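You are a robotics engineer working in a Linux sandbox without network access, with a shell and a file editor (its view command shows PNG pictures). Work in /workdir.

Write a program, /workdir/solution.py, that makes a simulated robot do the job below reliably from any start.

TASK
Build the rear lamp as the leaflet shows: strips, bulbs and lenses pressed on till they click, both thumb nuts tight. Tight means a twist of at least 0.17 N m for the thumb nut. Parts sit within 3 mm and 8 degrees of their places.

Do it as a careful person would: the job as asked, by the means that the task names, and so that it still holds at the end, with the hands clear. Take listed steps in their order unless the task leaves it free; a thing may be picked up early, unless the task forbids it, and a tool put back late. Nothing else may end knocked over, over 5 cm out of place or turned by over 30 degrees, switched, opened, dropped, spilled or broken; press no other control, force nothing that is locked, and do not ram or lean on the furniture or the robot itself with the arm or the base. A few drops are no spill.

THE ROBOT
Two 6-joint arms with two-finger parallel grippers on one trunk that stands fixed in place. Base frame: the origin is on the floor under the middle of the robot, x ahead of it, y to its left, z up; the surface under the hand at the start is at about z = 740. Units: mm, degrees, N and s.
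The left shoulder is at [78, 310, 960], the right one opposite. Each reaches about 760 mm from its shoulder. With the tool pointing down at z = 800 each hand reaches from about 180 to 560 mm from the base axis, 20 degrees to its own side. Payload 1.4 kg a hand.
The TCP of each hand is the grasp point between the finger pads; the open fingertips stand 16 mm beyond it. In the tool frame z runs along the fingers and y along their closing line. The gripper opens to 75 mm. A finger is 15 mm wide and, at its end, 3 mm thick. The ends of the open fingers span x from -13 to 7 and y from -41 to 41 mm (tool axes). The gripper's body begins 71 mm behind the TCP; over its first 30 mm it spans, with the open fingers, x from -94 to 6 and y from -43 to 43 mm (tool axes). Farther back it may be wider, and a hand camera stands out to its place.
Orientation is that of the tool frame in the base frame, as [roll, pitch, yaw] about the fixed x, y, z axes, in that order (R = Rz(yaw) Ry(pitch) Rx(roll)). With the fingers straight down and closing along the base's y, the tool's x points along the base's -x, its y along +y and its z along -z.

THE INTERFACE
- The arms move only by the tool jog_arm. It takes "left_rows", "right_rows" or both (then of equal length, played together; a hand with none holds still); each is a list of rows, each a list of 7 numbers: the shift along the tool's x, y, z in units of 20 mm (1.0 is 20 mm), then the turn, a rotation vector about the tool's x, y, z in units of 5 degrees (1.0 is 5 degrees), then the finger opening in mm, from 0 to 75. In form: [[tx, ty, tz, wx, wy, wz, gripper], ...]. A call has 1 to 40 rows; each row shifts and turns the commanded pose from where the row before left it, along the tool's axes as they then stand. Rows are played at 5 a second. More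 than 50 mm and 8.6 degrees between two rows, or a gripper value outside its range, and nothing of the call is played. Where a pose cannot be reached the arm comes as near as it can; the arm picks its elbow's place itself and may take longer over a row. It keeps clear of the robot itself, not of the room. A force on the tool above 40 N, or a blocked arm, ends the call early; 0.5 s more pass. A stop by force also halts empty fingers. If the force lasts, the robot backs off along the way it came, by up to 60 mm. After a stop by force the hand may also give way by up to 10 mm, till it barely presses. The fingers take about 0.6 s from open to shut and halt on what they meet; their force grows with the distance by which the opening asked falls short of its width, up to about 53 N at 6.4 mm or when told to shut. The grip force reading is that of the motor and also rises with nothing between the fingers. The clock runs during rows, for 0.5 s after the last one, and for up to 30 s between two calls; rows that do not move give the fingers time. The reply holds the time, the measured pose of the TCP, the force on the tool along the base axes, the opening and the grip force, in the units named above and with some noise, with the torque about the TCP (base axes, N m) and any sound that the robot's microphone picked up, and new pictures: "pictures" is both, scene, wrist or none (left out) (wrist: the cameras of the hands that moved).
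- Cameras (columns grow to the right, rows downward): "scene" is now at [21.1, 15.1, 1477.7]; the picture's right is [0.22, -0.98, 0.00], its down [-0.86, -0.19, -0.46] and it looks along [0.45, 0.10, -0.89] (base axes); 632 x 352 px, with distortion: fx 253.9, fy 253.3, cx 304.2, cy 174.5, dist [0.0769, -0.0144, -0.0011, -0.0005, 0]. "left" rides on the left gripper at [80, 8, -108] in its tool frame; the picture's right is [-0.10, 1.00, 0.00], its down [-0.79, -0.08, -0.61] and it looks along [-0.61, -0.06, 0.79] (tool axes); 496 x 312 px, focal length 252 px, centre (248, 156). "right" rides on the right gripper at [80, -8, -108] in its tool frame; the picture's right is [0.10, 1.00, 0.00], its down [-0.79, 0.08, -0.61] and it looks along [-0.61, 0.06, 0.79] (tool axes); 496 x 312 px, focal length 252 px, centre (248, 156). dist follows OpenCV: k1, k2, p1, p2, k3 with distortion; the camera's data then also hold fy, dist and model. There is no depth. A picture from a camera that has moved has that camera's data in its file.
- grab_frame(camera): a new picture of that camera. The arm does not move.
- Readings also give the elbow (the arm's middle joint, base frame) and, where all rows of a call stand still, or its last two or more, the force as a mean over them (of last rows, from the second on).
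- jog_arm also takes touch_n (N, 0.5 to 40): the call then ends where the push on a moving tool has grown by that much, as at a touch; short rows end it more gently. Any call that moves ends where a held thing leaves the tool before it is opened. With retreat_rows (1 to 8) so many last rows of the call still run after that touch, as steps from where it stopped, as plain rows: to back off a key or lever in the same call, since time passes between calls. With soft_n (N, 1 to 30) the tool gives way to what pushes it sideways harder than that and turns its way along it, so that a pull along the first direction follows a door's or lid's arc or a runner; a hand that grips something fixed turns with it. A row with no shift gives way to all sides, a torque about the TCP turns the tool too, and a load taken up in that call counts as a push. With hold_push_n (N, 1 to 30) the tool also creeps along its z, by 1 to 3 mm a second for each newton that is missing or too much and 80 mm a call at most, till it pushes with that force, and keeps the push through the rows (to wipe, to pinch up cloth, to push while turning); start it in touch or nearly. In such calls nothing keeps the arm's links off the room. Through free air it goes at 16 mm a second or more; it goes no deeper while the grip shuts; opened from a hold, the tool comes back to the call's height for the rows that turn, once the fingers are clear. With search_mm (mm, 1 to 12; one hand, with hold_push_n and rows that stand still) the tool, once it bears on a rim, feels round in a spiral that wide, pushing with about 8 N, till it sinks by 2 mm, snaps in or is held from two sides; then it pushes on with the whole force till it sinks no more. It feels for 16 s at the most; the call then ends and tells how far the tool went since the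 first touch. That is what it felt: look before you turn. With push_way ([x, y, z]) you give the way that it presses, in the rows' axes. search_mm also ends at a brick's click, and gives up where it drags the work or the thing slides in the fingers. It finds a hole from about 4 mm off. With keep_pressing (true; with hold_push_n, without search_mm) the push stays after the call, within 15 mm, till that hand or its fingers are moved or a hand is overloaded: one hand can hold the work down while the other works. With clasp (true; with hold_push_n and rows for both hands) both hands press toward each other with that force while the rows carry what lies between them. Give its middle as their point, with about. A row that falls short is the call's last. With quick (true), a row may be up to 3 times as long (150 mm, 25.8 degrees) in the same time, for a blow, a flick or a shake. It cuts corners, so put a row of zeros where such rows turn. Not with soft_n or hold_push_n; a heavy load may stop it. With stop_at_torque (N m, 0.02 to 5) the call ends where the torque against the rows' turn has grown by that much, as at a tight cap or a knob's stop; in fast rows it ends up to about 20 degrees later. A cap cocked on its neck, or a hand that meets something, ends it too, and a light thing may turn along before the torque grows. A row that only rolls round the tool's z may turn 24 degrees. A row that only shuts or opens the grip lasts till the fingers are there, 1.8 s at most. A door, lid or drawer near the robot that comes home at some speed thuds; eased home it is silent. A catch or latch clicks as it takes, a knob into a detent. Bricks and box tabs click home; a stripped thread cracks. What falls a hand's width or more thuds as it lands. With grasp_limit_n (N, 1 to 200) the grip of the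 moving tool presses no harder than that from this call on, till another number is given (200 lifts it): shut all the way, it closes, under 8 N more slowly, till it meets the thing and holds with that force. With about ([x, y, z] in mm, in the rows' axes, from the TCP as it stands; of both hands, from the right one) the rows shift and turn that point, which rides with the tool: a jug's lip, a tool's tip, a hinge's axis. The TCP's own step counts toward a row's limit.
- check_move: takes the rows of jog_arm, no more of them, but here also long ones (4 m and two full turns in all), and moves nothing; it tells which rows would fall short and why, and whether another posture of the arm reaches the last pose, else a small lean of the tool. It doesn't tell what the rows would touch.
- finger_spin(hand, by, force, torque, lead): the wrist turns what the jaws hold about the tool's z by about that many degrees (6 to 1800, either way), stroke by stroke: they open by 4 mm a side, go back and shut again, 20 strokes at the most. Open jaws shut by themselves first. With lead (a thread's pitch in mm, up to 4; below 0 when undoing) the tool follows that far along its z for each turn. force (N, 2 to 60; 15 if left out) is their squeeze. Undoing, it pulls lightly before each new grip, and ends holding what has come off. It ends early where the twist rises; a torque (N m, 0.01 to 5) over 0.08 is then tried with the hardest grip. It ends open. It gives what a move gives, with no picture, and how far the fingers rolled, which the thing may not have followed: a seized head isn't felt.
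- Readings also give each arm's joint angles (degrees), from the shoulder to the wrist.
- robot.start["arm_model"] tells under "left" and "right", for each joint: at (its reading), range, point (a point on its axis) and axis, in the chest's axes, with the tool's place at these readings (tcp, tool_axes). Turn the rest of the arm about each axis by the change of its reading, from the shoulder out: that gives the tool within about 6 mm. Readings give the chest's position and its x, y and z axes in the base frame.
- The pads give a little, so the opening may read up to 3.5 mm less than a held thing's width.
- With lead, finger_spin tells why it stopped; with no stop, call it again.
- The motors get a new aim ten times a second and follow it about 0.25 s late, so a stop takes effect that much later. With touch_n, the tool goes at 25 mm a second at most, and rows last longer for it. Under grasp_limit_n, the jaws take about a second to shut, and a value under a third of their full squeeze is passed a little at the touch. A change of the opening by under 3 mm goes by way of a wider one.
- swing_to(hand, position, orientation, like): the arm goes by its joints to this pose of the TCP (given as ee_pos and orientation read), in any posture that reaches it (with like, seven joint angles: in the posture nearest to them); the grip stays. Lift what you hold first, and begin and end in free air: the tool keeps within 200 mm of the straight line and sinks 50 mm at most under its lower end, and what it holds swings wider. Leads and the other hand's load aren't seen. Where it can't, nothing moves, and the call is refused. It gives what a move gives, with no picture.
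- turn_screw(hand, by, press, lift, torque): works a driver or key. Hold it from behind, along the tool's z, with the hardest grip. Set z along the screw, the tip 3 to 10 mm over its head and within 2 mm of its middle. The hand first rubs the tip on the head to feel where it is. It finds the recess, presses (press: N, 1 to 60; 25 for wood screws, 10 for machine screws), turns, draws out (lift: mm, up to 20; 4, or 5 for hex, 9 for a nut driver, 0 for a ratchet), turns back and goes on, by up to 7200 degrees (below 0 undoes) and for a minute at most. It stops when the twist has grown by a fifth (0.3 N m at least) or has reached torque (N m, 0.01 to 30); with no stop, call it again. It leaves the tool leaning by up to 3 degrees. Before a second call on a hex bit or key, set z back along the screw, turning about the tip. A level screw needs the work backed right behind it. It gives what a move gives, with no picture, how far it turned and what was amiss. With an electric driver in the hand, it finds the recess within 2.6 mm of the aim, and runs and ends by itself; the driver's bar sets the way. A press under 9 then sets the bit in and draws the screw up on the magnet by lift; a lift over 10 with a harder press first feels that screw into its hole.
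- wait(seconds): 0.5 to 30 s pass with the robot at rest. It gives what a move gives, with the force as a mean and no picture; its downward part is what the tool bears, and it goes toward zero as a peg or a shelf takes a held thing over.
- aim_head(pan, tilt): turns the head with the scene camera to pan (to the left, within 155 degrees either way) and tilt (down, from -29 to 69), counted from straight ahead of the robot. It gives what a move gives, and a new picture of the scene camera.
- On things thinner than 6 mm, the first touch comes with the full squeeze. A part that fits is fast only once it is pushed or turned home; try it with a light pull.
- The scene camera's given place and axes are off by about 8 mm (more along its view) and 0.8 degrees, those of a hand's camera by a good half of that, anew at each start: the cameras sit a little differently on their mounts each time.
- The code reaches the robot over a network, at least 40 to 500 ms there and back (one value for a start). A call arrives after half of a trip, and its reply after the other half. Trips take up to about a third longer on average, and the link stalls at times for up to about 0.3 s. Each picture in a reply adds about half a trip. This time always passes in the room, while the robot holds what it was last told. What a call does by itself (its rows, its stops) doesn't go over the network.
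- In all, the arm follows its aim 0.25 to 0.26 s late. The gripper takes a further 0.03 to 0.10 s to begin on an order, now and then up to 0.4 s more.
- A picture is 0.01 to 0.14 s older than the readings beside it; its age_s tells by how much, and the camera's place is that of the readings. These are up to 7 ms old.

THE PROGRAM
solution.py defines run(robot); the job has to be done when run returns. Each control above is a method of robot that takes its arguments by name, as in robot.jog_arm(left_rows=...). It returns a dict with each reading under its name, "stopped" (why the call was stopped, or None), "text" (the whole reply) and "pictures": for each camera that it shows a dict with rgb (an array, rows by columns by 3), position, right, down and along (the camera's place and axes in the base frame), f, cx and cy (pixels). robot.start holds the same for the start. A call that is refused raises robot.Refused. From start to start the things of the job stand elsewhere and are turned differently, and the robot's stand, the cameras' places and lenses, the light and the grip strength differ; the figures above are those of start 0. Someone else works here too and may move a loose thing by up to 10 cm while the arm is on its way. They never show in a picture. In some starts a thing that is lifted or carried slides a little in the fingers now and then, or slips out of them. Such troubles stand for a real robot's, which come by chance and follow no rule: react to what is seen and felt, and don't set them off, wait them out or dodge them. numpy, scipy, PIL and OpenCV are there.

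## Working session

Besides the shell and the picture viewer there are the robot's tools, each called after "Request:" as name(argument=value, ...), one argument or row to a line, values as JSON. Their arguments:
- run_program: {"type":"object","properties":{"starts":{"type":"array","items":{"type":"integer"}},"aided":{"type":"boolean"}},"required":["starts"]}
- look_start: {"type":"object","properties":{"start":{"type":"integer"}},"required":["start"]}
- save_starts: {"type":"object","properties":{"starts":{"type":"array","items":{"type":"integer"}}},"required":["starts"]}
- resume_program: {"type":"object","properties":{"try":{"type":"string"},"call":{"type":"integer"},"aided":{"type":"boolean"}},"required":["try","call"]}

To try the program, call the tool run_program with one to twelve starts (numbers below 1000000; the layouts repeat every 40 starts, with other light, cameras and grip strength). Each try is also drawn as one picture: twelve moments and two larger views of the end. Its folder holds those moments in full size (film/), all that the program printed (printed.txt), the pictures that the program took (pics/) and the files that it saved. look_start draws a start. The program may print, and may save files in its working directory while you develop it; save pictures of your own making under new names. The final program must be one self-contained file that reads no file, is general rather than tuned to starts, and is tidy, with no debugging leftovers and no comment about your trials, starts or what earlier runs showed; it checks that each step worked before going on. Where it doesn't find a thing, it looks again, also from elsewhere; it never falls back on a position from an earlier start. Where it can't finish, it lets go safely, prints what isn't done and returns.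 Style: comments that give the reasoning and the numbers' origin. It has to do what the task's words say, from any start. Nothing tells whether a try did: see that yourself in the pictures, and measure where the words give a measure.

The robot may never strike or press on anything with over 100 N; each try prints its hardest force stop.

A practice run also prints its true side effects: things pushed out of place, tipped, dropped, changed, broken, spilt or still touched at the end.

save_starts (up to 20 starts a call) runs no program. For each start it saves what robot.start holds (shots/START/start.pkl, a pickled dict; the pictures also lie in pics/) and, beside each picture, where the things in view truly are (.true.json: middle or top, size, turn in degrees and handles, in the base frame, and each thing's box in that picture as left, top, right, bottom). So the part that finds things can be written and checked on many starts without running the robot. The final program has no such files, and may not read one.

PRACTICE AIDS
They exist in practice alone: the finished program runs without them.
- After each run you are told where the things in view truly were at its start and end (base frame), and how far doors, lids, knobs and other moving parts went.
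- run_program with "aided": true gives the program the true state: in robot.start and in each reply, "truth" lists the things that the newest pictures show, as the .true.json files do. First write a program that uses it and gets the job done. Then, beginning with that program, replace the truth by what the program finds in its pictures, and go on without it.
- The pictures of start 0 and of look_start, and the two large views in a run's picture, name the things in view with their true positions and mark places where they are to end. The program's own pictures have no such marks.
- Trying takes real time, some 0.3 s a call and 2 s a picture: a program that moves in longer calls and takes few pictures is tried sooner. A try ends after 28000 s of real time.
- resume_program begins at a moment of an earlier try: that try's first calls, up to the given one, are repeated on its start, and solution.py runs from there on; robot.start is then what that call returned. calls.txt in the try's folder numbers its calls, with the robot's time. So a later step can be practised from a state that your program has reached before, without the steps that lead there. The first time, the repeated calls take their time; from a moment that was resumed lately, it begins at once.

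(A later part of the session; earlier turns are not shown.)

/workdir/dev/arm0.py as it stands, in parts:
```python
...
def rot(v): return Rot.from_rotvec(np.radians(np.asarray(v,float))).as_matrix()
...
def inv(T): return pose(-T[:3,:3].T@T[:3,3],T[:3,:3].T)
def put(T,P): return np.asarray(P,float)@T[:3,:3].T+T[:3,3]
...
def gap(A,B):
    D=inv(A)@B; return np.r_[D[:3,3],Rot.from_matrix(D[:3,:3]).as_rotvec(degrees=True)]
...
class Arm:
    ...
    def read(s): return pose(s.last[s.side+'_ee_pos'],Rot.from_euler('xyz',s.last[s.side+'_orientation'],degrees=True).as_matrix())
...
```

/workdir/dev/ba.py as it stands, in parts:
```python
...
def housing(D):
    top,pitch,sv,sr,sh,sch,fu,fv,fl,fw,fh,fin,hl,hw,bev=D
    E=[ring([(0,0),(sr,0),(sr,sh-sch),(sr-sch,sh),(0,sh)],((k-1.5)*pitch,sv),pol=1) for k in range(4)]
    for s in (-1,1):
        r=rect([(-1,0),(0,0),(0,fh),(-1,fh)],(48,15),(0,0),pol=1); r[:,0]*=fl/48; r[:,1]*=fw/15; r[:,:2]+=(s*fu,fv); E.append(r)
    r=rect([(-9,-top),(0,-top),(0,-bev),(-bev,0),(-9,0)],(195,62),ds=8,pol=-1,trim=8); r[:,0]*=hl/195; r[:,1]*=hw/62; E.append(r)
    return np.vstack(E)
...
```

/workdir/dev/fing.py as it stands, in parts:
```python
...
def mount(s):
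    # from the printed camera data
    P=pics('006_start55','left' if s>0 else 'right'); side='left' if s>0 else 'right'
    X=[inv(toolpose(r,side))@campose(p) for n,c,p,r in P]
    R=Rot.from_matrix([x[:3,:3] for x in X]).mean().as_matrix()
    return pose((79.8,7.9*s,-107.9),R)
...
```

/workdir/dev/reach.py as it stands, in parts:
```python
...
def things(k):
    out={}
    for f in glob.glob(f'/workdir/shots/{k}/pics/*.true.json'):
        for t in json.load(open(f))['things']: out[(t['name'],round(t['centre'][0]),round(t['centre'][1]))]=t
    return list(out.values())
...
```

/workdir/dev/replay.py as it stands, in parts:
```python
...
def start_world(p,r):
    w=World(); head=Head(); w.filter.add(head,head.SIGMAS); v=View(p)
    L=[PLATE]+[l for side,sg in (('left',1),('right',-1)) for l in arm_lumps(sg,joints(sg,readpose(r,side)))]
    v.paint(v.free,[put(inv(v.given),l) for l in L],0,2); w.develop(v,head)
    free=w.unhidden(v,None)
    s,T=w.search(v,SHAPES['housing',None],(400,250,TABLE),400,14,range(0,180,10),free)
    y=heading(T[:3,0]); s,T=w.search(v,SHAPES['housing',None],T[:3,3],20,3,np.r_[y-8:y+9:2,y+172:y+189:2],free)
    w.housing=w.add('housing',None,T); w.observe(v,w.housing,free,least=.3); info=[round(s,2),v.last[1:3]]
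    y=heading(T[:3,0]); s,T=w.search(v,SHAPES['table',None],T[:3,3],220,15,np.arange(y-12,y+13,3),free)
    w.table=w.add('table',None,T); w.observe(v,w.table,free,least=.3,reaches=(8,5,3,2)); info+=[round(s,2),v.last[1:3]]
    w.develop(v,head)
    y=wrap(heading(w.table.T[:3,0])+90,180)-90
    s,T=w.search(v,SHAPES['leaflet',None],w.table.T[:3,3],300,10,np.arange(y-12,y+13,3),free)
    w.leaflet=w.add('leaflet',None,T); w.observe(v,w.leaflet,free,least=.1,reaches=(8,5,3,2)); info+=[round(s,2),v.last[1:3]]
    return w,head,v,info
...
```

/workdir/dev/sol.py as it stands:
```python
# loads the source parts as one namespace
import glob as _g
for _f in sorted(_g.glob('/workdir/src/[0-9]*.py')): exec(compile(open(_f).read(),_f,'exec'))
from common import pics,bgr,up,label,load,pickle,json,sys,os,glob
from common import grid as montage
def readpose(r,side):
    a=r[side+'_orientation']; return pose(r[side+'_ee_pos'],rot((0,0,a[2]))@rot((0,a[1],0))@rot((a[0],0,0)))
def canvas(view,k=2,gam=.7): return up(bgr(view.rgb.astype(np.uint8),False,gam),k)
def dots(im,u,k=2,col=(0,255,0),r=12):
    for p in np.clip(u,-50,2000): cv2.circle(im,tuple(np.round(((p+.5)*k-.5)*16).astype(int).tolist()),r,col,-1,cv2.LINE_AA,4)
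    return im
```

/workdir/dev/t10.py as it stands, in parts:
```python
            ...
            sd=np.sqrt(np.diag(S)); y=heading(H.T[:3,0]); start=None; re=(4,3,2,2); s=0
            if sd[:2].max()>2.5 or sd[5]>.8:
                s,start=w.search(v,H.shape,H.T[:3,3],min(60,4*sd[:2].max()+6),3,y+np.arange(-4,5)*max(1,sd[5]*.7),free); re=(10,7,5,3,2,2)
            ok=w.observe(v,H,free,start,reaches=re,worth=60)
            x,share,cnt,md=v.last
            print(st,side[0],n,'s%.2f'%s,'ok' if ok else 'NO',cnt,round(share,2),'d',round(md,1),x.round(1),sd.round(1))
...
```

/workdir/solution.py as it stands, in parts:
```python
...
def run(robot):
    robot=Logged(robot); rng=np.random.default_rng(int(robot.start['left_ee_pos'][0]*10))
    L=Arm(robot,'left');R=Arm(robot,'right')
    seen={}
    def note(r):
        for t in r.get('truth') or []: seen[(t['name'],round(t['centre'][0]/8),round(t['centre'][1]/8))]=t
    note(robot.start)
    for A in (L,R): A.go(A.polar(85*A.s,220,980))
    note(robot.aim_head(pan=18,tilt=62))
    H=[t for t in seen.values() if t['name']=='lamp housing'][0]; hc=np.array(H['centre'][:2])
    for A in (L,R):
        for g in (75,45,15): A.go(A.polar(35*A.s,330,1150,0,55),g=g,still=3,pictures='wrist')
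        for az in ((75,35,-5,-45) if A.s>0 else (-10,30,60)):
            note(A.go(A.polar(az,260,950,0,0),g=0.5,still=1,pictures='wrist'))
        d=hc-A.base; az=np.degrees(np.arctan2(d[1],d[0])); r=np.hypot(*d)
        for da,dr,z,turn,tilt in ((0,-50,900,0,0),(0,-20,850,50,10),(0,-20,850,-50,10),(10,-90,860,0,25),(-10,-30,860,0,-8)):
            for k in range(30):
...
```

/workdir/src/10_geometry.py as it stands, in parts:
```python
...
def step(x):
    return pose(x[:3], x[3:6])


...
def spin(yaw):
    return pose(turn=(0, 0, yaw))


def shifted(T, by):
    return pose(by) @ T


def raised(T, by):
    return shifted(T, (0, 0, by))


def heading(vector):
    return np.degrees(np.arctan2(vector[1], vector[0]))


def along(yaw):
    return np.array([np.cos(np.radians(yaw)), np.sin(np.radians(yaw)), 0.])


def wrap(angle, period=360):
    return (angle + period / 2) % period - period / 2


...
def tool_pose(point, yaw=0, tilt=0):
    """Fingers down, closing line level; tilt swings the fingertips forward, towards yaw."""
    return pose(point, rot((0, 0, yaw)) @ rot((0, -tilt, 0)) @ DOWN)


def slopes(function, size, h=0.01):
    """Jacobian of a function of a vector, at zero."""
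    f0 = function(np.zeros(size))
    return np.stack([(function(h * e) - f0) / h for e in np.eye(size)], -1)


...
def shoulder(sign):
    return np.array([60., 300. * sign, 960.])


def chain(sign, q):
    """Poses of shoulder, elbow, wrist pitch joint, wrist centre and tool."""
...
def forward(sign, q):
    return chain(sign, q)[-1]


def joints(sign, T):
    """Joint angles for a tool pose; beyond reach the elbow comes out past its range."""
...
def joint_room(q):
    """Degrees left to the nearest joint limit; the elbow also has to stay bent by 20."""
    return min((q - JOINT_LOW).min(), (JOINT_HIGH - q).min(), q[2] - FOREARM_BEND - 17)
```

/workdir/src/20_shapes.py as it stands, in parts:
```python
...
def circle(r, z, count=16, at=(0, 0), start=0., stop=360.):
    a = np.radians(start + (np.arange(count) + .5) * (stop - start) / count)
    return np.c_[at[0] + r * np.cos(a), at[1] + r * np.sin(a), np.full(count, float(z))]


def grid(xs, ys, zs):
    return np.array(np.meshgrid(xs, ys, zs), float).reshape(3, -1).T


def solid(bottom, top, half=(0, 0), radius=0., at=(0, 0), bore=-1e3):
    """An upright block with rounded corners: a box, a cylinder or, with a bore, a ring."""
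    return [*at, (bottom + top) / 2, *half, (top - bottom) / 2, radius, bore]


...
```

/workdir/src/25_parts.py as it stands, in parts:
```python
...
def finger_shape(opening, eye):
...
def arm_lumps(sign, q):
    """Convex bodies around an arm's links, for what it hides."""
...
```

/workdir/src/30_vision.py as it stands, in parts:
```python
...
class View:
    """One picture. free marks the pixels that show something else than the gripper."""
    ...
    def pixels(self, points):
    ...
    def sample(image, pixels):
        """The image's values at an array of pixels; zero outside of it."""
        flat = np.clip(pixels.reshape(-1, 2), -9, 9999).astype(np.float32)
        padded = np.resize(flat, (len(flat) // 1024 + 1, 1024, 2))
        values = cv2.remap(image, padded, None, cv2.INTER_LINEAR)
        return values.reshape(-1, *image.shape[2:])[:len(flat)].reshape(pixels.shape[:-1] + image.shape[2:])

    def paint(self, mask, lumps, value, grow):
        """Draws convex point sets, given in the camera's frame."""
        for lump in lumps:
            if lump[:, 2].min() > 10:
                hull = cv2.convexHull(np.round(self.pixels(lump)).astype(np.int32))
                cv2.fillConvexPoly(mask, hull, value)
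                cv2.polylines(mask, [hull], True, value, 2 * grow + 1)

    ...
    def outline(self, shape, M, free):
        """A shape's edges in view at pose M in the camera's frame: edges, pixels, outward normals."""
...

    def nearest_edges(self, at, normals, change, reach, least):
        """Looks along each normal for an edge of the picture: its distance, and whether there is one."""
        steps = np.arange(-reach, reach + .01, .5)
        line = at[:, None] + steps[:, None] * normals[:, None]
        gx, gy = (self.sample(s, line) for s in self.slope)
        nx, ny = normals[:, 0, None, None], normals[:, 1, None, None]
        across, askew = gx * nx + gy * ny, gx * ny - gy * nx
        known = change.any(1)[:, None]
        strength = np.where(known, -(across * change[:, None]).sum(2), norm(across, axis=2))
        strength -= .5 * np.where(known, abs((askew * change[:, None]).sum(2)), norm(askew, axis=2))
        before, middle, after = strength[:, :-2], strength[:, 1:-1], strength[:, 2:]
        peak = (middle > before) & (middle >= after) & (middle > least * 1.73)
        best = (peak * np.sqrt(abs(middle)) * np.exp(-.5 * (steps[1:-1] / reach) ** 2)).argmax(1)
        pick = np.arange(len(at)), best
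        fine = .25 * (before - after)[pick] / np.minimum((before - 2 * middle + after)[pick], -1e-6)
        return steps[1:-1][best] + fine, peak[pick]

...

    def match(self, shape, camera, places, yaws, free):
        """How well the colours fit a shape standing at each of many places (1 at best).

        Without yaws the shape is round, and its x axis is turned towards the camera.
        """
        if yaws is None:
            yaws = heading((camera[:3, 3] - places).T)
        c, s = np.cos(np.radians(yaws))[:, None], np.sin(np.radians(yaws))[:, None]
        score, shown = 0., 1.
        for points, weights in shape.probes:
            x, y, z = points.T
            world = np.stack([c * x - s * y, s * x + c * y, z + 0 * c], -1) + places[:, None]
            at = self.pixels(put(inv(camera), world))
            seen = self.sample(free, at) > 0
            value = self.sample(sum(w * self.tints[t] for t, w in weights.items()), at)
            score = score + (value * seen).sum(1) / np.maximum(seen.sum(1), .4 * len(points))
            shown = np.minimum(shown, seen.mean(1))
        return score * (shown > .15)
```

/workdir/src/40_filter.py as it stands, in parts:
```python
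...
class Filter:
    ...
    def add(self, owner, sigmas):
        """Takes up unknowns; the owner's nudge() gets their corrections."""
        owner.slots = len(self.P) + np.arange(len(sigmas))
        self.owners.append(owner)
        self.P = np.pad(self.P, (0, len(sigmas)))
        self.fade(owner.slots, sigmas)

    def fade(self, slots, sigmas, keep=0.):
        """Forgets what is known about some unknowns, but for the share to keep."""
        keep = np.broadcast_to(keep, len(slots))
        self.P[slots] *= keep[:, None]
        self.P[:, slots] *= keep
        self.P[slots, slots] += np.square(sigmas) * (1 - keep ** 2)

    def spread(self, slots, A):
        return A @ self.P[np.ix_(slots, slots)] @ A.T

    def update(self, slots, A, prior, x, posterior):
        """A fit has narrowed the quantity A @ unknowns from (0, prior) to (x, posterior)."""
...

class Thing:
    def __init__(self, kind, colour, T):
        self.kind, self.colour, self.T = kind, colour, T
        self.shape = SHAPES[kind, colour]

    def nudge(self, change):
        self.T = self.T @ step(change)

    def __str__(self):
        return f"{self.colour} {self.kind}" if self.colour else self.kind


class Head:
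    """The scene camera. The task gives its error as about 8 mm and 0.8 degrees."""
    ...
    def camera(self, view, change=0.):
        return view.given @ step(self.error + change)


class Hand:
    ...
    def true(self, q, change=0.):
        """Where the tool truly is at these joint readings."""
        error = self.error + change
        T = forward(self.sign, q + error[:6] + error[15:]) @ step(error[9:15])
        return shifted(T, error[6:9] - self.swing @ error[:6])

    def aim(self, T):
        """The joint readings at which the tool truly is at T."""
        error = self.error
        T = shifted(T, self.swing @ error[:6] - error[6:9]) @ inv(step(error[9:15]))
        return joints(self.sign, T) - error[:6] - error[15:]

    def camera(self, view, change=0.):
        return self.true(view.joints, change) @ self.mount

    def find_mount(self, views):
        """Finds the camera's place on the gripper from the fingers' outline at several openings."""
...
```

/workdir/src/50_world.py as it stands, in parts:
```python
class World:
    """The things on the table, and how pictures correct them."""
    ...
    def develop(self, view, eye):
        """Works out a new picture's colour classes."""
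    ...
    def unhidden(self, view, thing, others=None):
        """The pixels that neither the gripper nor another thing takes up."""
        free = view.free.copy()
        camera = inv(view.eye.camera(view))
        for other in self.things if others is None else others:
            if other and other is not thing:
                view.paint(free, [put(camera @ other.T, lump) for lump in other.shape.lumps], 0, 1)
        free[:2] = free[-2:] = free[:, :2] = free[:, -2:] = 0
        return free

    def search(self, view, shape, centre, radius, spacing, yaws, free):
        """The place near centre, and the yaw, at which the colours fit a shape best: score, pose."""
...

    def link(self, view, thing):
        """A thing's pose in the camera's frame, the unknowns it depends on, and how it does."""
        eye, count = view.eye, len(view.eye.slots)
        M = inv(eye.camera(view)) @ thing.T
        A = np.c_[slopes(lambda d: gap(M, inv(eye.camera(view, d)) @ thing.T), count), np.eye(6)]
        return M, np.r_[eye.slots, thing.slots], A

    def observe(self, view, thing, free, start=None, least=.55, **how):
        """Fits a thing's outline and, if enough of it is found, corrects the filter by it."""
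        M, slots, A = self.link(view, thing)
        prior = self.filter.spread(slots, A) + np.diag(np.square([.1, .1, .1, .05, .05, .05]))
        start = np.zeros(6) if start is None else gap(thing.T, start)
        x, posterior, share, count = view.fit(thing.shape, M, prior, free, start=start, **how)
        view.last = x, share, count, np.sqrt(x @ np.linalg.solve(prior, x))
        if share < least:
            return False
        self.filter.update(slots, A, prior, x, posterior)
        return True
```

```bash
cd /workdir && python - <<'E'
s=open('src/30_vision.py').read()
a=s.index("    def nearest_edges"); b=s.index("    def match")
s=s[:a]+'''    def contrast(self, pixels, normals, change):
        """The strength of an edge of the expected way and colour at these pixels (edge, trial, 2)."""
        gx, gy = (self.sample(s, pixels) for s in self.slope)
        nx, ny = normals[:, 0, None, None], normals[:, 1, None, None]
        across, askew = gx * nx + gy * ny, gx * ny - gy * nx
        known = change.any(1)[:, None]
        strength = np.where(known, -(across * change[:, None]).sum(2), norm(across, axis=2))
        return strength - .5 * np.where(known, abs((askew * change[:, None]).sum(2)), norm(askew, axis=2))

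    def nearest_edges(self, at, normals, change, reach, least):
        """Looks along each normal for an edge of the picture: its distance, and whether there is one."""
        steps = np.arange(-reach, reach + .01, .5)
        strength = self.contrast(at[:, None] + steps[:, None] * normals[:, None], normals, change)
        before, middle, after = strength[:, :-2], strength[:, 1:-1], strength[:, 2:]
        peak = (middle > before) & (middle >= after) & (middle > least * 1.73)
        best = (peak * np.sqrt(abs(middle)) * np.exp(-.5 * (steps[1:-1] / reach) ** 2)).argmax(1)
        pick = np.arange(len(at)), best
        fine = .25 * (before - after)[pick] / np.minimum((before - 2 * middle + after)[pick], -1e-6)
        return steps[1:-1][best] + fine, peak[pick]

    def sweep(self, shape, M, prior, free):
        """Slides a shape's outline over all places that the prior allows.

        Returns the step to the best one, and by how many pixels the outline may still be off.
        """
        edges, at, normals = (a[::len(a) // 120 + 1] for a in self.outline(shape, M, free))
        if len(edges) < 8:
            return np.zeros(6), 0
        J = slopes(lambda d: self.pixels(put(M @ step(d), edges[:, :3])), 6)
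        G = J.mean(0)
        C = G @ prior @ G.T + .3 * np.eye(2)
        gain = prior @ G.T @ np.linalg.inv(C)
        variances, axes = np.linalg.eigh(C)
        trials = grid(*(np.linspace(-4, 4, 1 + 2 * int(min(4 * v ** .5, 22))) for v in variances), [0])[:, :2]
        trials = trials[norm(trials, axis=1) <= 4]
        steps = (trials * variances ** .5) @ axes.T @ gain.T
        strength = self.contrast(at[:, None] + np.einsum("npk,tk->ntp", J, steps), normals, edges[:, 9:12])
        score = np.average(np.sqrt(np.clip(strength, 0, 16)), 0, edges[:, 13]) - .012 * (trials ** 2).sum(1)
        rest = np.einsum("npk,kl,npl->n", J, prior - gain @ G @ prior, J)
        return steps[score.argmax()], np.sqrt(rest.mean() + max(variances[1] / 200, .3))

    def fit(self, shape, M, prior, free, reaches=(3, 2, 2), worth=20, least=1.2, start=np.zeros(6)):
        """Moves a shape from pose M till its outline lies on the picture's edges.

        prior is the covariance of that step. Neighbouring edge points err alike, so all
        together count for no more than worth points of 0.3 px each, and a seventh unknown
        lets the whole outline swell or shrink, as blur and sharpening make it do.
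        Returns the step, its covariance, the share of the outline found, and its length.
        """
        x = np.r_[start, 0.]
        stiffness = np.diag(np.full(7, 1 / .25 ** 2))
        stiffness[:6, :6] = np.linalg.inv(prior)
        for reach in reaches:
            now = M @ step(x)
            edges, at, normals = self.outline(shape, now, free)
            if len(edges) < 8:
                return np.zeros(6), prior, 0., 0
            distance, found = self.nearest_edges(at, normals, edges[:, 9:12], reach, least)
            J = slopes(lambda d: (self.pixels(put(now @ step(d), edges[:, :3])) * normals).sum(1), 6)
            J = np.c_[J, np.ones(len(J))]
            wanted = distance + J[:, :6] @ x[:6]
            trust = edges[:, 13] * min(1, worth / len(J)) / .3 ** 2
            for _ in range(4):
                miss = wanted - J @ x
                weight = found * trust / (1 + (3.5 * miss / reach) ** 2) ** 2
                H = stiffness + J.T @ (J * weight[:, None])
                x = np.linalg.solve(H, J.T @ (weight * wanted))
        share = np.average(found & (abs(wanted - J @ x) < .8), weights=np.sqrt(trust))
        return x[:6], np.linalg.inv(H)[:6, :6], share, len(J)

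'''+s[b:]
open('src/30_vision.py','w').write(s)

s=open('src/40_filter.py').read()
s=s.replace('''class Thing:
    def __init__(self, kind, colour, T):
        self.kind, self.colour, self.T = kind, colour, T
        self.shape = SHAPES[kind, colour]
''','''class Thing:
    """T is its pose in the frame of what it is on: a hand, the housing, or (None) the room."""

    def __init__(self, kind, colour, T):
        self.kind, self.colour, self.T = kind, colour, T
        self.shape = SHAPES[kind, colour]
        self.on = None

    @property
    def pose(self):
        return self.on.pose @ self.T if self.on else self.T
''')
s=s.replace('''    def spread(self''','''    def loosen(self, slots, covariance):
        self.P[np.ix_(slots, slots)] += covariance

    def spread(self''')
open('src/40_filter.py','w').write(s)

s=open('src/50_world.py').read()
a=s.index("    def link")
s=s[:a]+'''    def link(self, view, thing):
        """A thing's pose in the camera's frame, the unknowns it depends on, and how it does."""
        eye = view.eye
        if thing.on is eye:
            return inv(eye.mount) @ thing.T, thing.slots, np.eye(6)
        T = thing.pose
        M = inv(eye.camera(view)) @ T
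        slots = [eye.slots, thing.slots]
        A = [slopes(lambda d: gap(M, inv(eye.camera(view, d)) @ T), len(eye.slots)), np.eye(6)]
        if thing.on is self.housing:
            slots.append(self.housing.slots)
            A.append(slopes(lambda d: gap(thing.T, step(d) @ thing.T), 6))
        return M, np.concatenate(slots), np.hstack(A)

    def observe(self, view, thing, free, start=None, least=.55):
        """Fits a thing's outline and, if enough of it is found, corrects the filter by it.

        start is a pose near which the colours have shown it.
        """
        M, slots, A = self.link(view, thing)
        prior = self.filter.spread(slots, A) + np.diag(np.square([.1, .1, .1, .05, .05, .05]))
        x, near = np.zeros(6), prior
        if start is not None:
            x = gap(thing.pose, start)
            near = np.linalg.inv(np.linalg.inv(prior) + np.diag([.1, .1, .1, 0, 0, .2]))
        further, rest = view.sweep(thing.shape, M @ step(x), near, free)
        reaches = [*np.round(np.clip(2.5 * rest, 3, 14) * .68 ** np.arange(5)).clip(2), 2]
        x, posterior, share, count = view.fit(thing.shape, M, prior, free, reaches, start=x + further,
                                              worth=60 if thing.kind in ("housing", "bezel") else 20)
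        surprise = np.sqrt(x @ np.linalg.solve(prior, x))
        trace("observe", view, thing, x, share, count, surprise)
        if share < least or surprise > 7:
            return False
        self.filter.update(slots, A, prior, x, posterior)
        return True
'''
s=s.replace('''                view.paint(free, [put(camera @ other.T, lump)''','''                view.paint(free, [put(camera @ other.pose, lump)''')
open('src/50_world.py','w').write(s)
E
cat > src/55_room.py <<'E'


# ---------------------------------------------------------------- keeping clear

def depth(points, frames, solids):
    """Distance from each point to each solid, which stands in its own frame: (solid, point)."""
    local = (points - frames[:, None, :3, 3]) @ frames[:, :3, :3] - solids[:, None, :3]
    out = abs(local) - solids[:, None, 3:6]
    flat = norm(np.maximum(out[..., :2], 0), axis=2) + np.minimum(out[..., :2].max(2), 0)
    side = np.maximum(flat - solids[:, 6:7], solids[:, 7:8] - flat)
    return np.hypot(np.maximum(side, 0), np.maximum(out[..., 2], 0)) + np.minimum(np.maximum(side, out[..., 2]), 0)


def balls(points, radius):
    return np.c_[points, np.full(len(points), radius)]


def gripper_balls(opening):
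    """Balls that cover the fingers, the gripper's body, the wrist and the camera (tool frame)."""
    finger = []
    for z, far, thickness in ((16, -4.4, 2.6), (9, -10.6, 3.8), (1.5, -17.3, 5.1), (-12, -29.6, 7.4),
                              (-25, -41.5, 13), (-40, -52, 19)):
        finger += [(x, opening / 2 + y, z) for x in (6.5, 0, far / 2) for y in (0, thickness)]
        finger.append((far, opening / 2 + 1, z))
    side = np.vstack([balls(finger, 0), balls(grid((-48, -27, -6), [opening / 2 + 13], [-64]), 16),
                      balls(grid((-78, -44, -10), (12, 36), [-87]), 20)])
    return np.vstack([side, side * (1, -1, 1, 1), balls([(-44, 0, -120), (-44, 0, -160)], 40),
                      balls([(25, 0, -104), (55, 0, -112)], 16), balls(grid([89], (-8, 8), [-119]), 26)])


def link_balls(frames):
    """Balls that cover forearm and upper arm."""
    shoulder_joint, elbow, wrist, centre = (f[:3, 3] for f in frames[:4])
    return balls([centre, *np.linspace(wrist, elbow, 6), *np.linspace(elbow, shoulder_joint, 6)[1:3]], 52)


def part_balls(thing):
    """Points on a part's outside, in its own frame."""
    return balls(np.vstack([circle(r, z + h * side, 8, (x + a * end, y))
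                            for x, y, z, a, b, h, radius, _ in thing.shape.solids for r in [radius + b]
                            for side in (-1, 1) for end in {-np.sign(a), 0, np.sign(a)}]), 0)


class Room:
    """The obstacles for one arm, as things stand."""

    def __init__(self, world, arm, but=()):
        self.arm = arm
        placed = [(thing.pose, s) for thing in world.things
                  if thing.on is not arm and thing not in but for s in thing.shape.solids]
        placed.append((np.eye(4), solid(TABLE, PLATE[:, 2].max(), PLATE.max(0)[:2])))
        placed.append((np.eye(4), solid(TABLE, 1500, radius=60)))       # the head's mast
        for x, y, z, r in arm.other.balls(arm.other.q):
            if r > 20:
                placed.append((np.eye(4), solid(z - r, z + r, radius=r + 10, at=(x, y))))
        self.frames, self.solids = (np.array(column) for column in zip(*placed))
        self.foot = np.eye(4)[None], np.array([solid(TABLE, 1010, radius=62, at=shoulder(arm.sign)[:2])])

    def clearance(self, q, opening=None, load=None):
        """The least distance from the arm at these joint readings, with its load, to anything."""
        body = self.arm.balls(q, opening, load)
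        hand = body[9:]
        return min((depth(body[:, :3], self.frames, self.solids) - body[:, 3]).min(),
                   (depth(hand[:, :3], *self.foot) - hand[:, 3]).min())

    def lifted(self, T, height, pull):
        """Joint readings for a pose raised to a height, and drawn in by pull or as far as need be."""
        inwards = along(heading(shoulder(self.arm.sign) - T[:3, 3]))
        for by in range(pull, pull + 200, 15):
            q = self.arm.aim(shifted(T, inwards * by + UP * max(height - T[2, 3], 0)))
            if joint_room(q) > 1:
                return q
        return self.arm.aim(T)

    def route(self, goal, opening, margin=18):
        """Joint readings that lead to the goal: straight if that is clear, else over the top."""
        arm, best = self.arm, (-np.inf, None)
        start = arm.q
        margin = min(margin, *(self.clearance(q, opening) - 2 for q in (start, goal)))
        detours = [None] + [(h, pull) for pull in (0, 70, 160) for h in (830, 860, 900, 950, 1020, 1100)]
        for detour in detours:
            vias = [self.lifted(arm.true(q), *detour) for q in (start, goal)] if detour else []
            stops = [start, *vias, goal]
            path = [q for a, b in zip(stops, stops[1:]) for q in between(arm.sign, a, b, 15, 5)]
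            least = np.inf
            for q in path:
                least = min(least, self.clearance(q, opening))
                if least < best[0]:
                    break
            if least >= margin:
                return stops[1:]
            best = max(best, (least, stops[1:]), key=lambda b: b[0])
        if best[0] < min(margin, 4):
            raise Trouble("no clear way for the arm")
        return best[1]
E
cat > src/60_arm.py <<'E'


# ---------------------------------------------------------------- the arms

class Trouble(Exception):
    """A step didn't work out."""


def between(sign, a, b, mm, degrees):
    """Joint angles from a (left out) to b, so that the tool moves by no more than this each time."""
    count = 1
    while True:
        path = np.linspace(a, b, count + 1)
        poses = [forward(sign, q) for q in path]
        steps = np.array([gap(A, B) for A, B in zip(poses, poses[1:])])
        over = max(norm(steps[:, :3], axis=1).max() / mm, norm(steps[:, 3:], axis=1).max() / degrees)
        if over <= 1:
            return list(path[1:])
        count = max(count + 1, int(count * over))


class Link:
    """The robot and its latest reply."""

    def __init__(self, robot):
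        self.robot, self.reply = robot, robot.start

    def call(self, name, **arguments):
        self.reply = getattr(self.robot, name)(**arguments)
        return self.reply


class Arm(Hand):
    """Moves one arm. Poses are true ones; joint angles are as they read."""

    def __init__(self, name, link, world):
        super().__init__(name)
        self.link, self.world = link, world
        self.other = self.held = None
        self.asked = 75.            # the opening last asked for
        self.last_look = self.q
        world.filter.add(self, self.SIGMAS)

    def reading(self, what):
        return self.link.reply[f"{self.name}_{what}"]

    @property
    def q(self):
        roll, pitch, yaw = self.reading("orientation")
        return joints(self.sign, pose(self.reading("ee_pos"),
                                      rot((0, 0, yaw)) @ rot((0, pitch, 0)) @ rot((roll, 0, 0))))

    @property
    def pose(self):
        return self.true(self.q)

    @property
    def opening(self):
        return self.reading("opening")

    def polar(self, azimuth, radius, z, turn=0, tilt=0):
        """A tool pose given from the arm's foot."""
        return tool_pose((*(shoulder(self.sign) + radius * along(azimuth))[:2], z), azimuth + turn, tilt)

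    def balls(self, q, opening=None, load=None):
        """Balls that cover the arm; load is (part, its pose in the tool), by default what it holds."""
        hand = gripper_balls(self.opening if opening is None else opening)
        load = load or (self.held and (self.held, self.held.T))
        if load:
            part = part_balls(load[0])
            hand = np.vstack([hand, np.c_[put(load[1], part[:, :3]), part[:, 3]]])
        hand[:, :3] = put(self.true(q), hand[:, :3])
        links = link_balls(chain(self.sign, q + self.error[:6]))
        links[:, :3] -= self.swing @ self.error[:6]
        return np.vstack([links, hand])

    def play(self, path, opening=None, still=0, look=False, **how):
        """Moves through joint readings, a row each. Returns whether nothing cut that short.

        The rows start from the measured pose, so what the arm trails its command by carries over.
        """
        self.asked = self.asked if opening is None else float(np.clip(opening, 0, 75))
        poses = [forward(self.sign, q) for q in [self.q, *path]]
        steps = [gap(A, B) for A, B in zip(poses, poses[1:])] + [np.zeros(6)] * max(still, look)
        rows = [[*map(float, x / (20, 20, 20, 5, 5, 5)), self.asked] for x in steps]
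        for first in range(0, len(rows), 40):
            shown = {"pictures": "wrist"} if look and first + 40 >= len(rows) else {}
            reply = self.link.call("jog_arm", **{f"{self.name}_rows": rows[first:first + 40]}, **shown, **how)
            if reply["stopped"] or "out of reach" in reply["text"]:
                return False
        return True

    def line(self, T, opening=None, mm=20, degrees=6, **how):
        """Moves the tool straight to a pose."""
        start = self.pose
        x = gap(start, T)
        count = int(max(norm(x[:3]) / mm, norm(x[3:]) / degrees)) + 1
        return self.play([self.aim(start @ step(x * (i + 1) / count)) for i in range(count)], opening, **how)

    def travel(self, T, opening=None, look=False):
        """Moves to a pose through free air."""
        wide = self.opening if self.held or opening is None else max(opening, self.opening)
        stops = [self.q, *Room(self.world, self).route(self.aim(T), wide)]
        mm = 30 if self.held else 45
        path = [q for a, b in zip(stops, stops[1:]) for q in between(self.sign, a, b, mm, 8)]
        if not self.play(path, opening, look=look):
            raise Trouble(f"the {self.name} arm was stopped on its way")

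    def view(self):
        """The picture of the latest reply, or a new one."""
        if self.name not in self.link.reply["pictures"]:
            self.link.call("grab_frame", camera=self.name)
        view = View(self.link.reply["pictures"][self.name])
        view.joints, view.opening = self.q, self.opening
        fingers = finger_shape(view.opening, self.mount[:3, 3])
        view.paint(view.free, [put(inv(self.mount), lump) for lump in fingers.lumps], 0, 2)
        other = arm_lumps(self.other.sign, self.other.q)
        view.paint(view.free, [put(inv(self.camera(view)), lump) for lump in other], 0, 4)
        # The play of a joint is new once it has moved by a few degrees.
        keep = .95 * np.exp(-abs(view.joints - self.last_look) / 4)
        self.world.filter.fade(self.slots[15:], self.PLAY, keep)
        self.error[15:] *= keep
        self.last_look = view.joints
        self.world.develop(view, self)
        return view
E
cat > dev/devhead.py <<'E'
# ---- development only
import pickle, os, time, sys
np.set_printoptions(precision=2,suppress=True,linewidth=170,legacy='1.25')
TRACE=[]
def trace(kind,*a):
    if kind=='observe':
        view,thing,x,share,count,surprise=a
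        view.fits=getattr(view,'fits',[])+[(str(thing),x,share,count,surprise)]
        TRACE.append(f"   obs {view.eye.name[0]} {thing} n{count} sh{share:.2f} d{surprise:.1f} {x.round(1)}")
    else: TRACE.append(' '.join([kind]+[str(np.round(v,2)) if isinstance(v,(np.ndarray,float)) else str(v) for v in a]))
    if LOG: LOG[0].write(f'{CALLS[0]:4d} '+TRACE[-1]+'\n'); LOG[0].flush()
LOG=[]; CALLS=[0]
E
python - <<'E'
s=open('/workdir/dev/sol.py').read()
s=s.replace("from common import pics","exec(open('/workdir/dev/devhead.py').read())\nfrom common import pics")
open('/workdir/dev/sol.py','w').write(s)
E
cd dev && python - <<'E'
s=open('replay.py').read()
s=s.replace(",reaches=(8,5,3,2)","").replace("v.last[1:3]","v.fits[-1][2:4]")
open('replay.py','w').write(s)
s=open('t10.py').read()
s=s.replace(",reaches=re,worth=60","").replace("x,share,cnt,md=v.last","_,x,share,cnt,md=v.fits[-1]").replace("if sd[:2].max()>2.5 or sd[5]>.8:","if sd[:2].max()>8:")
open('t10.py','w').write(s)
E
time OMP_NUM_THREADS=1 python t10.py > ../v/o.txt; grep -c ok ../v/o.txt; grep NO ../v/o.txt | cut -c1-150;  grep '^\[' ../v/o.txt; awk '$5=="ok"{s+=$7;d+=$9;n++}END{print s/n,d/n}' ../v/o.txt
```

```text
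153
43 l 8 s0.90 NO 179 0.54 d 1.5 [-24.9  12.9   2.4   0.8   1.2  -1.3] [28.9 23.5 16.6  4.   3.3  3.9]
43 l 15 s0.00 NO 325 0.17 d 0.7 [ 0.8  0.6 -0.1  0.1 -0.1  0. ] [1.5 1.6 1.  0.3 0.3 0.3]
43 r 61 s0.00 NO 179 0.51 d 1.5 [-1.7 -1.8 -3.1 -0.   0.3 -0.2] [1.6 2.8 2.7 0.3 0.3 0.3]
47 l 15 s0.00 NO 376 0.27 d 1.2 [ 0.4  1.5  0.4  0.3 -0.   0. ] [1.4 1.5 0.9 0.3 0.3 0.3]
47 l 26 s0.00 NO 138 0.19 d 0.6 [-0.4 -0.6 -0.4 -0.1  0.1 -0. ] [1.3 1.6 0.9 0.3 0.3 0.3]
55 r 58 s0.00 NO 162 0.5 d 0.5 [-0.3  0.2  0.8 -0.   0.1 -0. ] [1.6 2.1 2.1 0.3 0.3 0.3]
[363.25 285.02 739.95] -88.76600746835419
[527.82 199.1  740.03] 90.91801952612049
[384.4  250.1  739.97] -89.90765351002536
[483.67 219.16 739.96] -95.51361548454089
[499.68  92.56 739.99] -84.90824293469136
[405.3  141.03 739.97] -91.41921391749031
0.864575 1.53595
real	0m18.541s
user	0m18.177s
sys	0m0.589s
```

```bash
cd /workdir && mkdir -p exp && cat > dev/devtail.py <<'E'
# ---- development only: logging and checkpoints
class Logged:
    def __init__(s,robot):
        s._r=robot; s.start=robot.start; s.Refused=robot.Refused
        s._f=open('log.pkl','wb'); s._put('start',{},robot.start); LOG.append(open('trace.txt','w'))
    def _put(s,name,kw,r):
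        pickle.dump((CALLS[0],name,kw,r),s._f); s._f.flush()
    def __getattr__(s,name):
        fn=getattr(s._r,name)
        def call(**kw):
            r=fn(**kw); CALLS[0]+=1; s._put(name,kw,r)
            odd=[l for l in r['text'].split('\n') if not l.startswith(('left_','right_','chest','head','t:','stops so far','hardest press')) and 'allow a turn' not in l]
            side='right' if 'right_rows' in kw or kw.get('hand')=='right' else 'left'
            opts={k:(round(v,2) if isinstance(v,float) else v) for k,v in kw.items() if not k.endswith('rows') and k!='pictures'}
            trace(f"{name} {side[0]} {len(kw.get(side+'_rows',[]))} {opts or ''} t={r.get('t')} p={r.get(side+'_ee_pos')} F={r.get(side+'_mean force',r.get(side+'_force'))} Mz={(r.get(side+'_wrist_torque') or [0,0,0])[2]} o={r.get(side+'_opening')} g={r.get(side+'_grip_force')}",*odd)
            return r
        return call
class _P(pickle.Pickler):
    def persistent_id(s,o):
        if isinstance(o,type) and globals().get(o.__name__) is o: return ('c',o.__name__)
        if isinstance(o,Shape):
            for k,v in SHAPES.items():
                if v is o: return ('s',k)
        if isinstance(o,Link): return ('l',)
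        if isinstance(o,View): return ('v',)
class _U(pickle.Unpickler):
    def persistent_load(s,p): return globals()[p[1]] if p[0]=='c' else SHAPES[p[1]] if p[0]=='s' else s.link if p[0]=='l' else None
def checkpoint(job,name=''):
    with open(f'ck_{CALLS[0]}.pkl','wb') as f: _P(f).dump(job)
    trace('CHECKPOINT',name)
def restore(path,link):
    with open(path,'rb') as f:
        u=_U(f); u.link=link; CALLS[0]=int(path.split('_')[-1][:-4]); return u.load()
E
cat > dev/build.py <<'E'
import sys,glob
parts=[open(f).read() for f in sorted(glob.glob('/workdir/src/[0-9]*.py'))]
extra=[open(f'/workdir/{f}').read() for f in ['dev/devhead.py','dev/devtail.py']+[a for a in sys.argv[1:] if a.endswith('.py')]]
sets='\n'.join(a for a in sys.argv[1:] if '=' in a)
src=''.join(parts)+'\n'+'\n'.join(extra)+'\n'+sets+'\n'
compile(src,'solution.py','exec'); open('/workdir/solution.py','w').write(src); print('built',src.count('\n'))
E
cat > src/70_handling.py <<'E'


# ---------------------------------------------------------------- handling parts

class Grip:
    """How a kind of part is held: its width there, the pinch point in its frame, its height."""

    def __init__(self, width, points, top, squeeze):
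        self.width, self.points, self.top, self.squeeze = width, points, top, squeeze
        self.open = min(width + 16, 75)


PINCH = pose((0, 0, 10))        # the spot between the pads that holds a part: 6 mm from their tips
GRIPS = {"strip": Grip(24, [(0, 0, 11.5)], 12, 40), "cup": Grip(43, [(0, 0, 10)], 15, 25),
         "bulb": Grip(17.3, [(0, 0, 25.5)], 34, 40), "lens": Grip(52, [(0, 0, 27)], 40, 45),
         "bezel": Grip(64, [(-37, 0, 8.5), (37, 0, 8.5)], 9, 50), "nut": Grip(22.5, [(0, 0, 11.5)], 15, 25)}


def backed(T, by):
    """A tool pose drawn back along the fingers."""
    return T @ pose((0, 0, -by))


def seen_from(T, frame, sigmas):
    """The covariance of a pose T that errs by these amounts along and about the axes of frame."""
    A = slopes(lambda d: gap(T, frame @ step(d) @ inv(frame) @ T), 6)
    return A @ np.diag(np.square(sigmas)) @ A.T


class Handling:
    def rest(self, thing, on, T, covariance):
        thing.on, thing.T = on, T
        self.world.filter.fade(thing.slots, np.zeros(6))
        self.world.filter.loosen(thing.slots, covariance)

    def look(self, arm, *things):
        """Takes in a picture: the housing, which tells where the hand is, then these things."""
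        view, world = arm.view(), self.world
        found = []
        for thing in (world.housing, *things):
            free = view.free if thing.on is arm else world.unhidden(view, thing)
            found.append(world.observe(view, thing, free))
        return found

    def settle(self, arm, T, point=(0, 0, 16), within=.4, tries=5):
        """Works the tool against its joints' friction till a point of it is where T has it."""
        for _ in range(tries):
            miss = norm((put(arm.pose, point) - put(T, point))[:2])
            trace("settle", put(arm.pose, point) - put(T, point), gap(T, arm.pose)[3:])
            if miss < within:
                break
            arm.line(T, still=1)

    def pick(self, arm, thing, hold):
        """Takes a part; hold is the tool's pose in the part's frame."""
        grip = GRIPS[thing.kind]
        clear = grip.top - put(hold, (0, 0, 16))[2] + 5
        arm.travel(backed(thing.pose @ hold, clear + 30), grip.open, look=True)
        self.look(arm, thing)
        arm.line(backed(thing.pose @ hold, clear), look=True)
        self.look(arm, thing)
        arm.line(thing.pose @ hold, mm=10, still=1)
        self.settle(arm, thing.pose @ hold, within=.8, tries=3)
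        arm.play([], 0, still=2, grasp_limit_n=grip.squeeze)
        T = inv(arm.pose) @ thing.pose
        T[1, 3] -= put(T, put(hold, PINCH[:3, 3]))[1]       # the jaws centre it
        arm.held = thing
        self.rest(thing, arm, T, seen_from(T, PINCH, [1.5, .3, 1.5, .3, 1, 2]))
        arm.line(raised(arm.pose, 30), mm=10, look=True)
        view = arm.view()
        self.world.observe(view, thing, view.free)
        trace("in hand", gap(inv(hold), thing.T))
E
cat > exp/base.py <<'E'
class Job(Handling):
    def __init__(self,robot):
        self.link=Link(robot); self.world=w=World(); self.head=Head(); w.filter.add(self.head,self.head.SIGMAS)
        self.arms=self.left,self.right=[Arm(n,self.link,w) for n in ('left','right')]
        self.left.other,self.right.other=self.right,self.left
    def home(self,arm): return arm.polar(85,220,980) if arm.sign>0 else arm.polar(0,200,1050)
    def begin(self):
        w=self.world; seen={}
        def note():
            for t in self.link.reply.get('truth') or []: seen[(t['name'],round(t['centre'][0]/8),round(t['centre'][1]/8))]=t
        note()
        for arm in self.arms: arm.play(between(arm.sign,arm.q,arm.aim(self.home(arm)),45,8))
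        self.link.call('aim_head',pan=18,tilt=62); note()
        v=View(self.link.reply['pictures']['scene'])
        L=[PLATE]+[l for a in self.arms for l in arm_lumps(a.sign,a.q)]
        v.paint(v.free,[put(inv(v.given),l) for l in L],0,2); w.develop(v,self.head); free=w.unhidden(v,None)
        s,T=w.search(v,SHAPES['housing',None],(400,250,TABLE),400,14,range(0,180,10),free)
        y=heading(T[:3,0]); s,T=w.search(v,SHAPES['housing',None],T[:3,3],20,3,np.r_[y-8:y+9:2,y+172:y+189:2],free)
        w.housing=w.add('housing',None,T); w.observe(v,w.housing,free,T,least=.3)
        y=heading(T[:3,0]); s,T=w.search(v,SHAPES['table',None],T[:3,3],220,15,wrap(np.arange(y-12,y+13,3)+90,180)-90,free)
        w.table=w.add('table',None,T); w.observe(v,w.table,free,least=.3); w.develop(v,self.head)
        y=heading(w.table.T[:3,0])
        s,T=w.search(v,SHAPES['leaflet',None],w.table.T[:3,3],300,10,np.arange(y-12,y+13,3),free)
        w.leaflet=w.add('leaflet',None,T); w.observe(v,w.leaflet,free,least=.1)
        for arm in self.arms:
            d=w.housing.T[:3,3]-shoulder(arm.sign); az=heading(d); r=norm(d[:2]); views=[]
            for g in (75,45,15):
                arm.travel(arm.polar(20,300,1150,0,55),g,look=True); views.append(arm.view())
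            arm.mount,sh=arm.find_mount(views); trace('mount',arm.mount[:3,3],sh)
            for i,(da,dr,z,turn,tilt) in enumerate(((0,-80,920,0,0),(0,-60,870,45,10),(0,-60,870,-45,10),(15*arm.sign,-120,880,0,25))):
                arm.travel(arm.polar(az+da,min(r+dr,400),z,turn,tilt),15,look=True); note(); v=arm.view(); free=w.unhidden(v,None,[]); H=w.housing
                M,slots,A=w.link(v,H); sd=np.sqrt(np.diag(w.filter.spread(slots,A))); start=None
                if sd[:2].max()>8: s,start=w.search(v,H.shape,H.T[:3,3],min(70,4*sd[:2].max()+6),3,heading(H.T[:3,0])+np.arange(-4,5)*max(1,sd[5]*.7),free)
                w.observe(v,H,free,start)
            for a in ((70,30) if arm.sign>0 else (0,)):
                arm.travel(arm.polar(a,240,930),look=True); note()
            arm.travel(self.home(arm)); trace('error',arm.error[:9])
        for t in seen.values():
            words=t['name'].replace('clear','white').split(); kind=words[-1]
            if kind=='housing': trace('housing',t['centre'],t['yaw'],w.housing.T[:3,3],heading(w.housing.T[:3,0])); continue
            th=w.add(kind,words[0] if kind in('bulb','lens') else None,pose((*t['centre'][:2],t['foot_top_z'][0]),(0,0,t['yaw'])))
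            w.filter.fade(th.slots,[4,4,.3,.15,.15,1])
        trace('things',[(str(t),t.T[:2,3].round().tolist()) for t in w.things])
    def find(self,kind,colour=None,arm=None):
        arm=arm or self.left
        return min((t for t in self.world.things if t.kind==kind and t.colour==colour and t.on is None),key=lambda t:norm((t.T[:3,3]-shoulder(arm.sign))[:2]))
    def options(self,arm,thing,T,yaws,tilt,point,opening):
        room=Room(self.world,arm,[thing]); out=[]; held,arm.held=arm.held,None
        for yaw in yaws:
            tool=tool_pose(put(T,point),yaw,tilt)@inv(PINCH); qs=[arm.aim(backed(tool,b)) for b in (0,25,50)]
            if min(map(joint_room,qs))<3: continue
            c=min(room.clearance(q,opening) for q in qs)
            if c>1: out.append((abs(qs[0][5])/60+tilt/10-min(c,5)*.2,yaw,tool))
        arm.held=held
        return sorted(out,key=lambda o:o[0])
    def plan(self,thing,goal,arm):
        grip=GRIPS[thing.kind]; best=None
        for tilt in (0,12,24,36):
            for point in grip.points:
                own=heading(thing.T[:3,0])
                yaws=np.arange(-180,180,15) if thing.kind in ROUND else own+np.array([0,180])
                picks=self.options(arm,thing,thing.T,yaws,tilt,point,grip.open)
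                for c,yaw,tool in picks[:6]:
                    hold=inv(thing.T)@tool
                    for turn in ((0,180) if thing.kind in('strip','bezel','bulb') else range(0,360,15)):
                        G=goal@spin(turn); o=self.options(arm,thing,G,[yaw-own+heading(G[:3,0])],tilt,point,grip.width+8)
                        if o and (best is None or c+o[0][0]<best[0]): best=c+o[0][0],hold,G,tilt
            if best: return best
def getjob(robot):
    robot=Logged(robot)
    if 'RESUME' in globals(): return restore(RESUME,Link(robot))
    job=Job(robot); job.begin(); checkpoint(job,'begun'); return job
E
cat > exp/e1.py <<'E'
def run(robot):
    job=getjob(robot); w=job.world; arm=job.left
    strip=job.find('strip'); seat=pose((*FRAMES[0],DECK))
    c,hold,G,tilt=job.plan(strip,w.housing.T@seat,arm); seat=inv(w.housing.T)@G; trace('plan',c,tilt)
    job.pick(arm,strip,hold); checkpoint(job,'picked')
    tool=lambda h: raised(w.housing.T@seat,h)@inv(strip.T)
    arm.travel(tool(40),look=True); job.look(arm,strip)
    arm.line(tool(9),look=True); job.look(arm,strip)
    job.settle(arm,tool(8),strip.T[:3,3]); job.look(arm,strip); checkpoint(job,'over')
    for i in range(12):
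        arm.play([arm.aim(raised(arm.pose,-1.5))],still=2); trace('at',gap(w.housing.T@seat,strip.pose))
        if arm.reading('mean force')[2]>30: break
    job.look(arm,strip)
    print('\n'.join(t for t in TRACE[-1:]))
E
python dev/build.py exp/base.py exp/e1.py
```

```text
built 1271
```

Request:
run_program(
  starts=[0],
  aided=true,
)

```text
start 0: the program crashed; ended at 50 s after 22 calls; force stops 0; side effects: none; picture: runs/007_start0/film.png
truly, at the start (base frame, mm): lamp housing middle [435.0, 150.0, 764.0], turned -90.0 degrees; reflector cup middle [550.0, 251.0, 747.0], turned -39.0 degrees; reflector cup middle [522.0, 471.0, 747.0], turned 138.0 degrees; reflector cup middle [577.0, -154.0, 747.0], turned -86.0 degrees; reflector cup middle [578.0, 25.0, 747.0], turned 146.0 degrees; bezel middle [299.0, 129.0, 744.0], turned 91.0 degrees; orange bulb middle [336.0, -102.0, 757.0], turned 132.0 degrees; orange lens middle [431.0, 419.0, 760.0], turned -159.0 degrees; red bulb middle [556.0, -266.0, 757.0], turned -157.0 degrees; red lens middle [618.0, 500.0, 760.0], turned -163.0 degrees; white bulb middle [375.0, -73.0, 757.0], turned 111.0 degrees; clear lens middle [252.0, 453.0, 760.0], turned 125.0 degrees; red bulb middle [379.0, -198.0, 757.0], turned -54.0 degrees; red lens middle [463.0, 556.0, 760.0], turned 178.0 degrees; thumb nut middle [533.0, 118.0, 747.0], turned 91.0 degrees; reflex strip middle [357.0, 574.0, 747.0], turned 152.0 degrees
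truly, at the end (base frame, mm): lamp housing middle [435.0, 150.0, 764.0], turned -90.0 degrees; reflector cup middle [550.0, 251.0, 747.0], turned -39.0 degrees; reflector cup middle [522.0, 471.0, 747.0], turned 138.0 degrees; reflector cup middle [577.0, -154.0, 747.0], turned -86.0 degrees; reflector cup middle [578.0, 25.0, 747.0], turned 146.0 degrees; bezel middle [299.0, 129.0, 744.0], turned 91.0 degrees; orange bulb middle [336.0, -102.0, 757.0], turned 132.0 degrees; orange lens middle [431.0, 419.0, 760.0], turned -159.0 degrees; red bulb middle [556.0, -266.0, 757.0], turned -157.0 degrees; red lens middle [618.0, 500.0, 760.0], turned -163.0 degrees; white bulb middle [375.0, -73.0, 757.0], turned 111.0 degrees; clear lens middle [252.0, 453.0, 760.0], turned 125.0 degrees; red bulb middle [379.0, -198.0, 757.0], turned -54.0 degrees; red lens middle [463.0, 556.0, 760.0], turned 178.0 degrees; thumb nut middle [533.0, 118.0, 747.0], turned 91.0 degrees; reflex strip middle [357.0, 574.0, 747.0], turned 152.0 degrees
Traceback (most recent call last):
  File "solution.py", line 1257, in run
    job=getjob(robot); w=job.world; arm=job.left
  File "solution.py", line 1254, in getjob
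    job=Job(robot); job.begin(); checkpoint(job,'begun'); return job
                    ~~~~~~~~~^^
  File "solution.py", line 1219, in begin
    arm.travel(self.home(arm)); trace('error',arm.error[:9])
    ~~~~~~~~~~^^^^^^^^^^^^^^^^
  File "solution.py", line 1044, in travel
    raise Trouble(f"the {self.name} arm was stopped on its way")
<run_path>.Trouble: the right arm was stopped on its way
```

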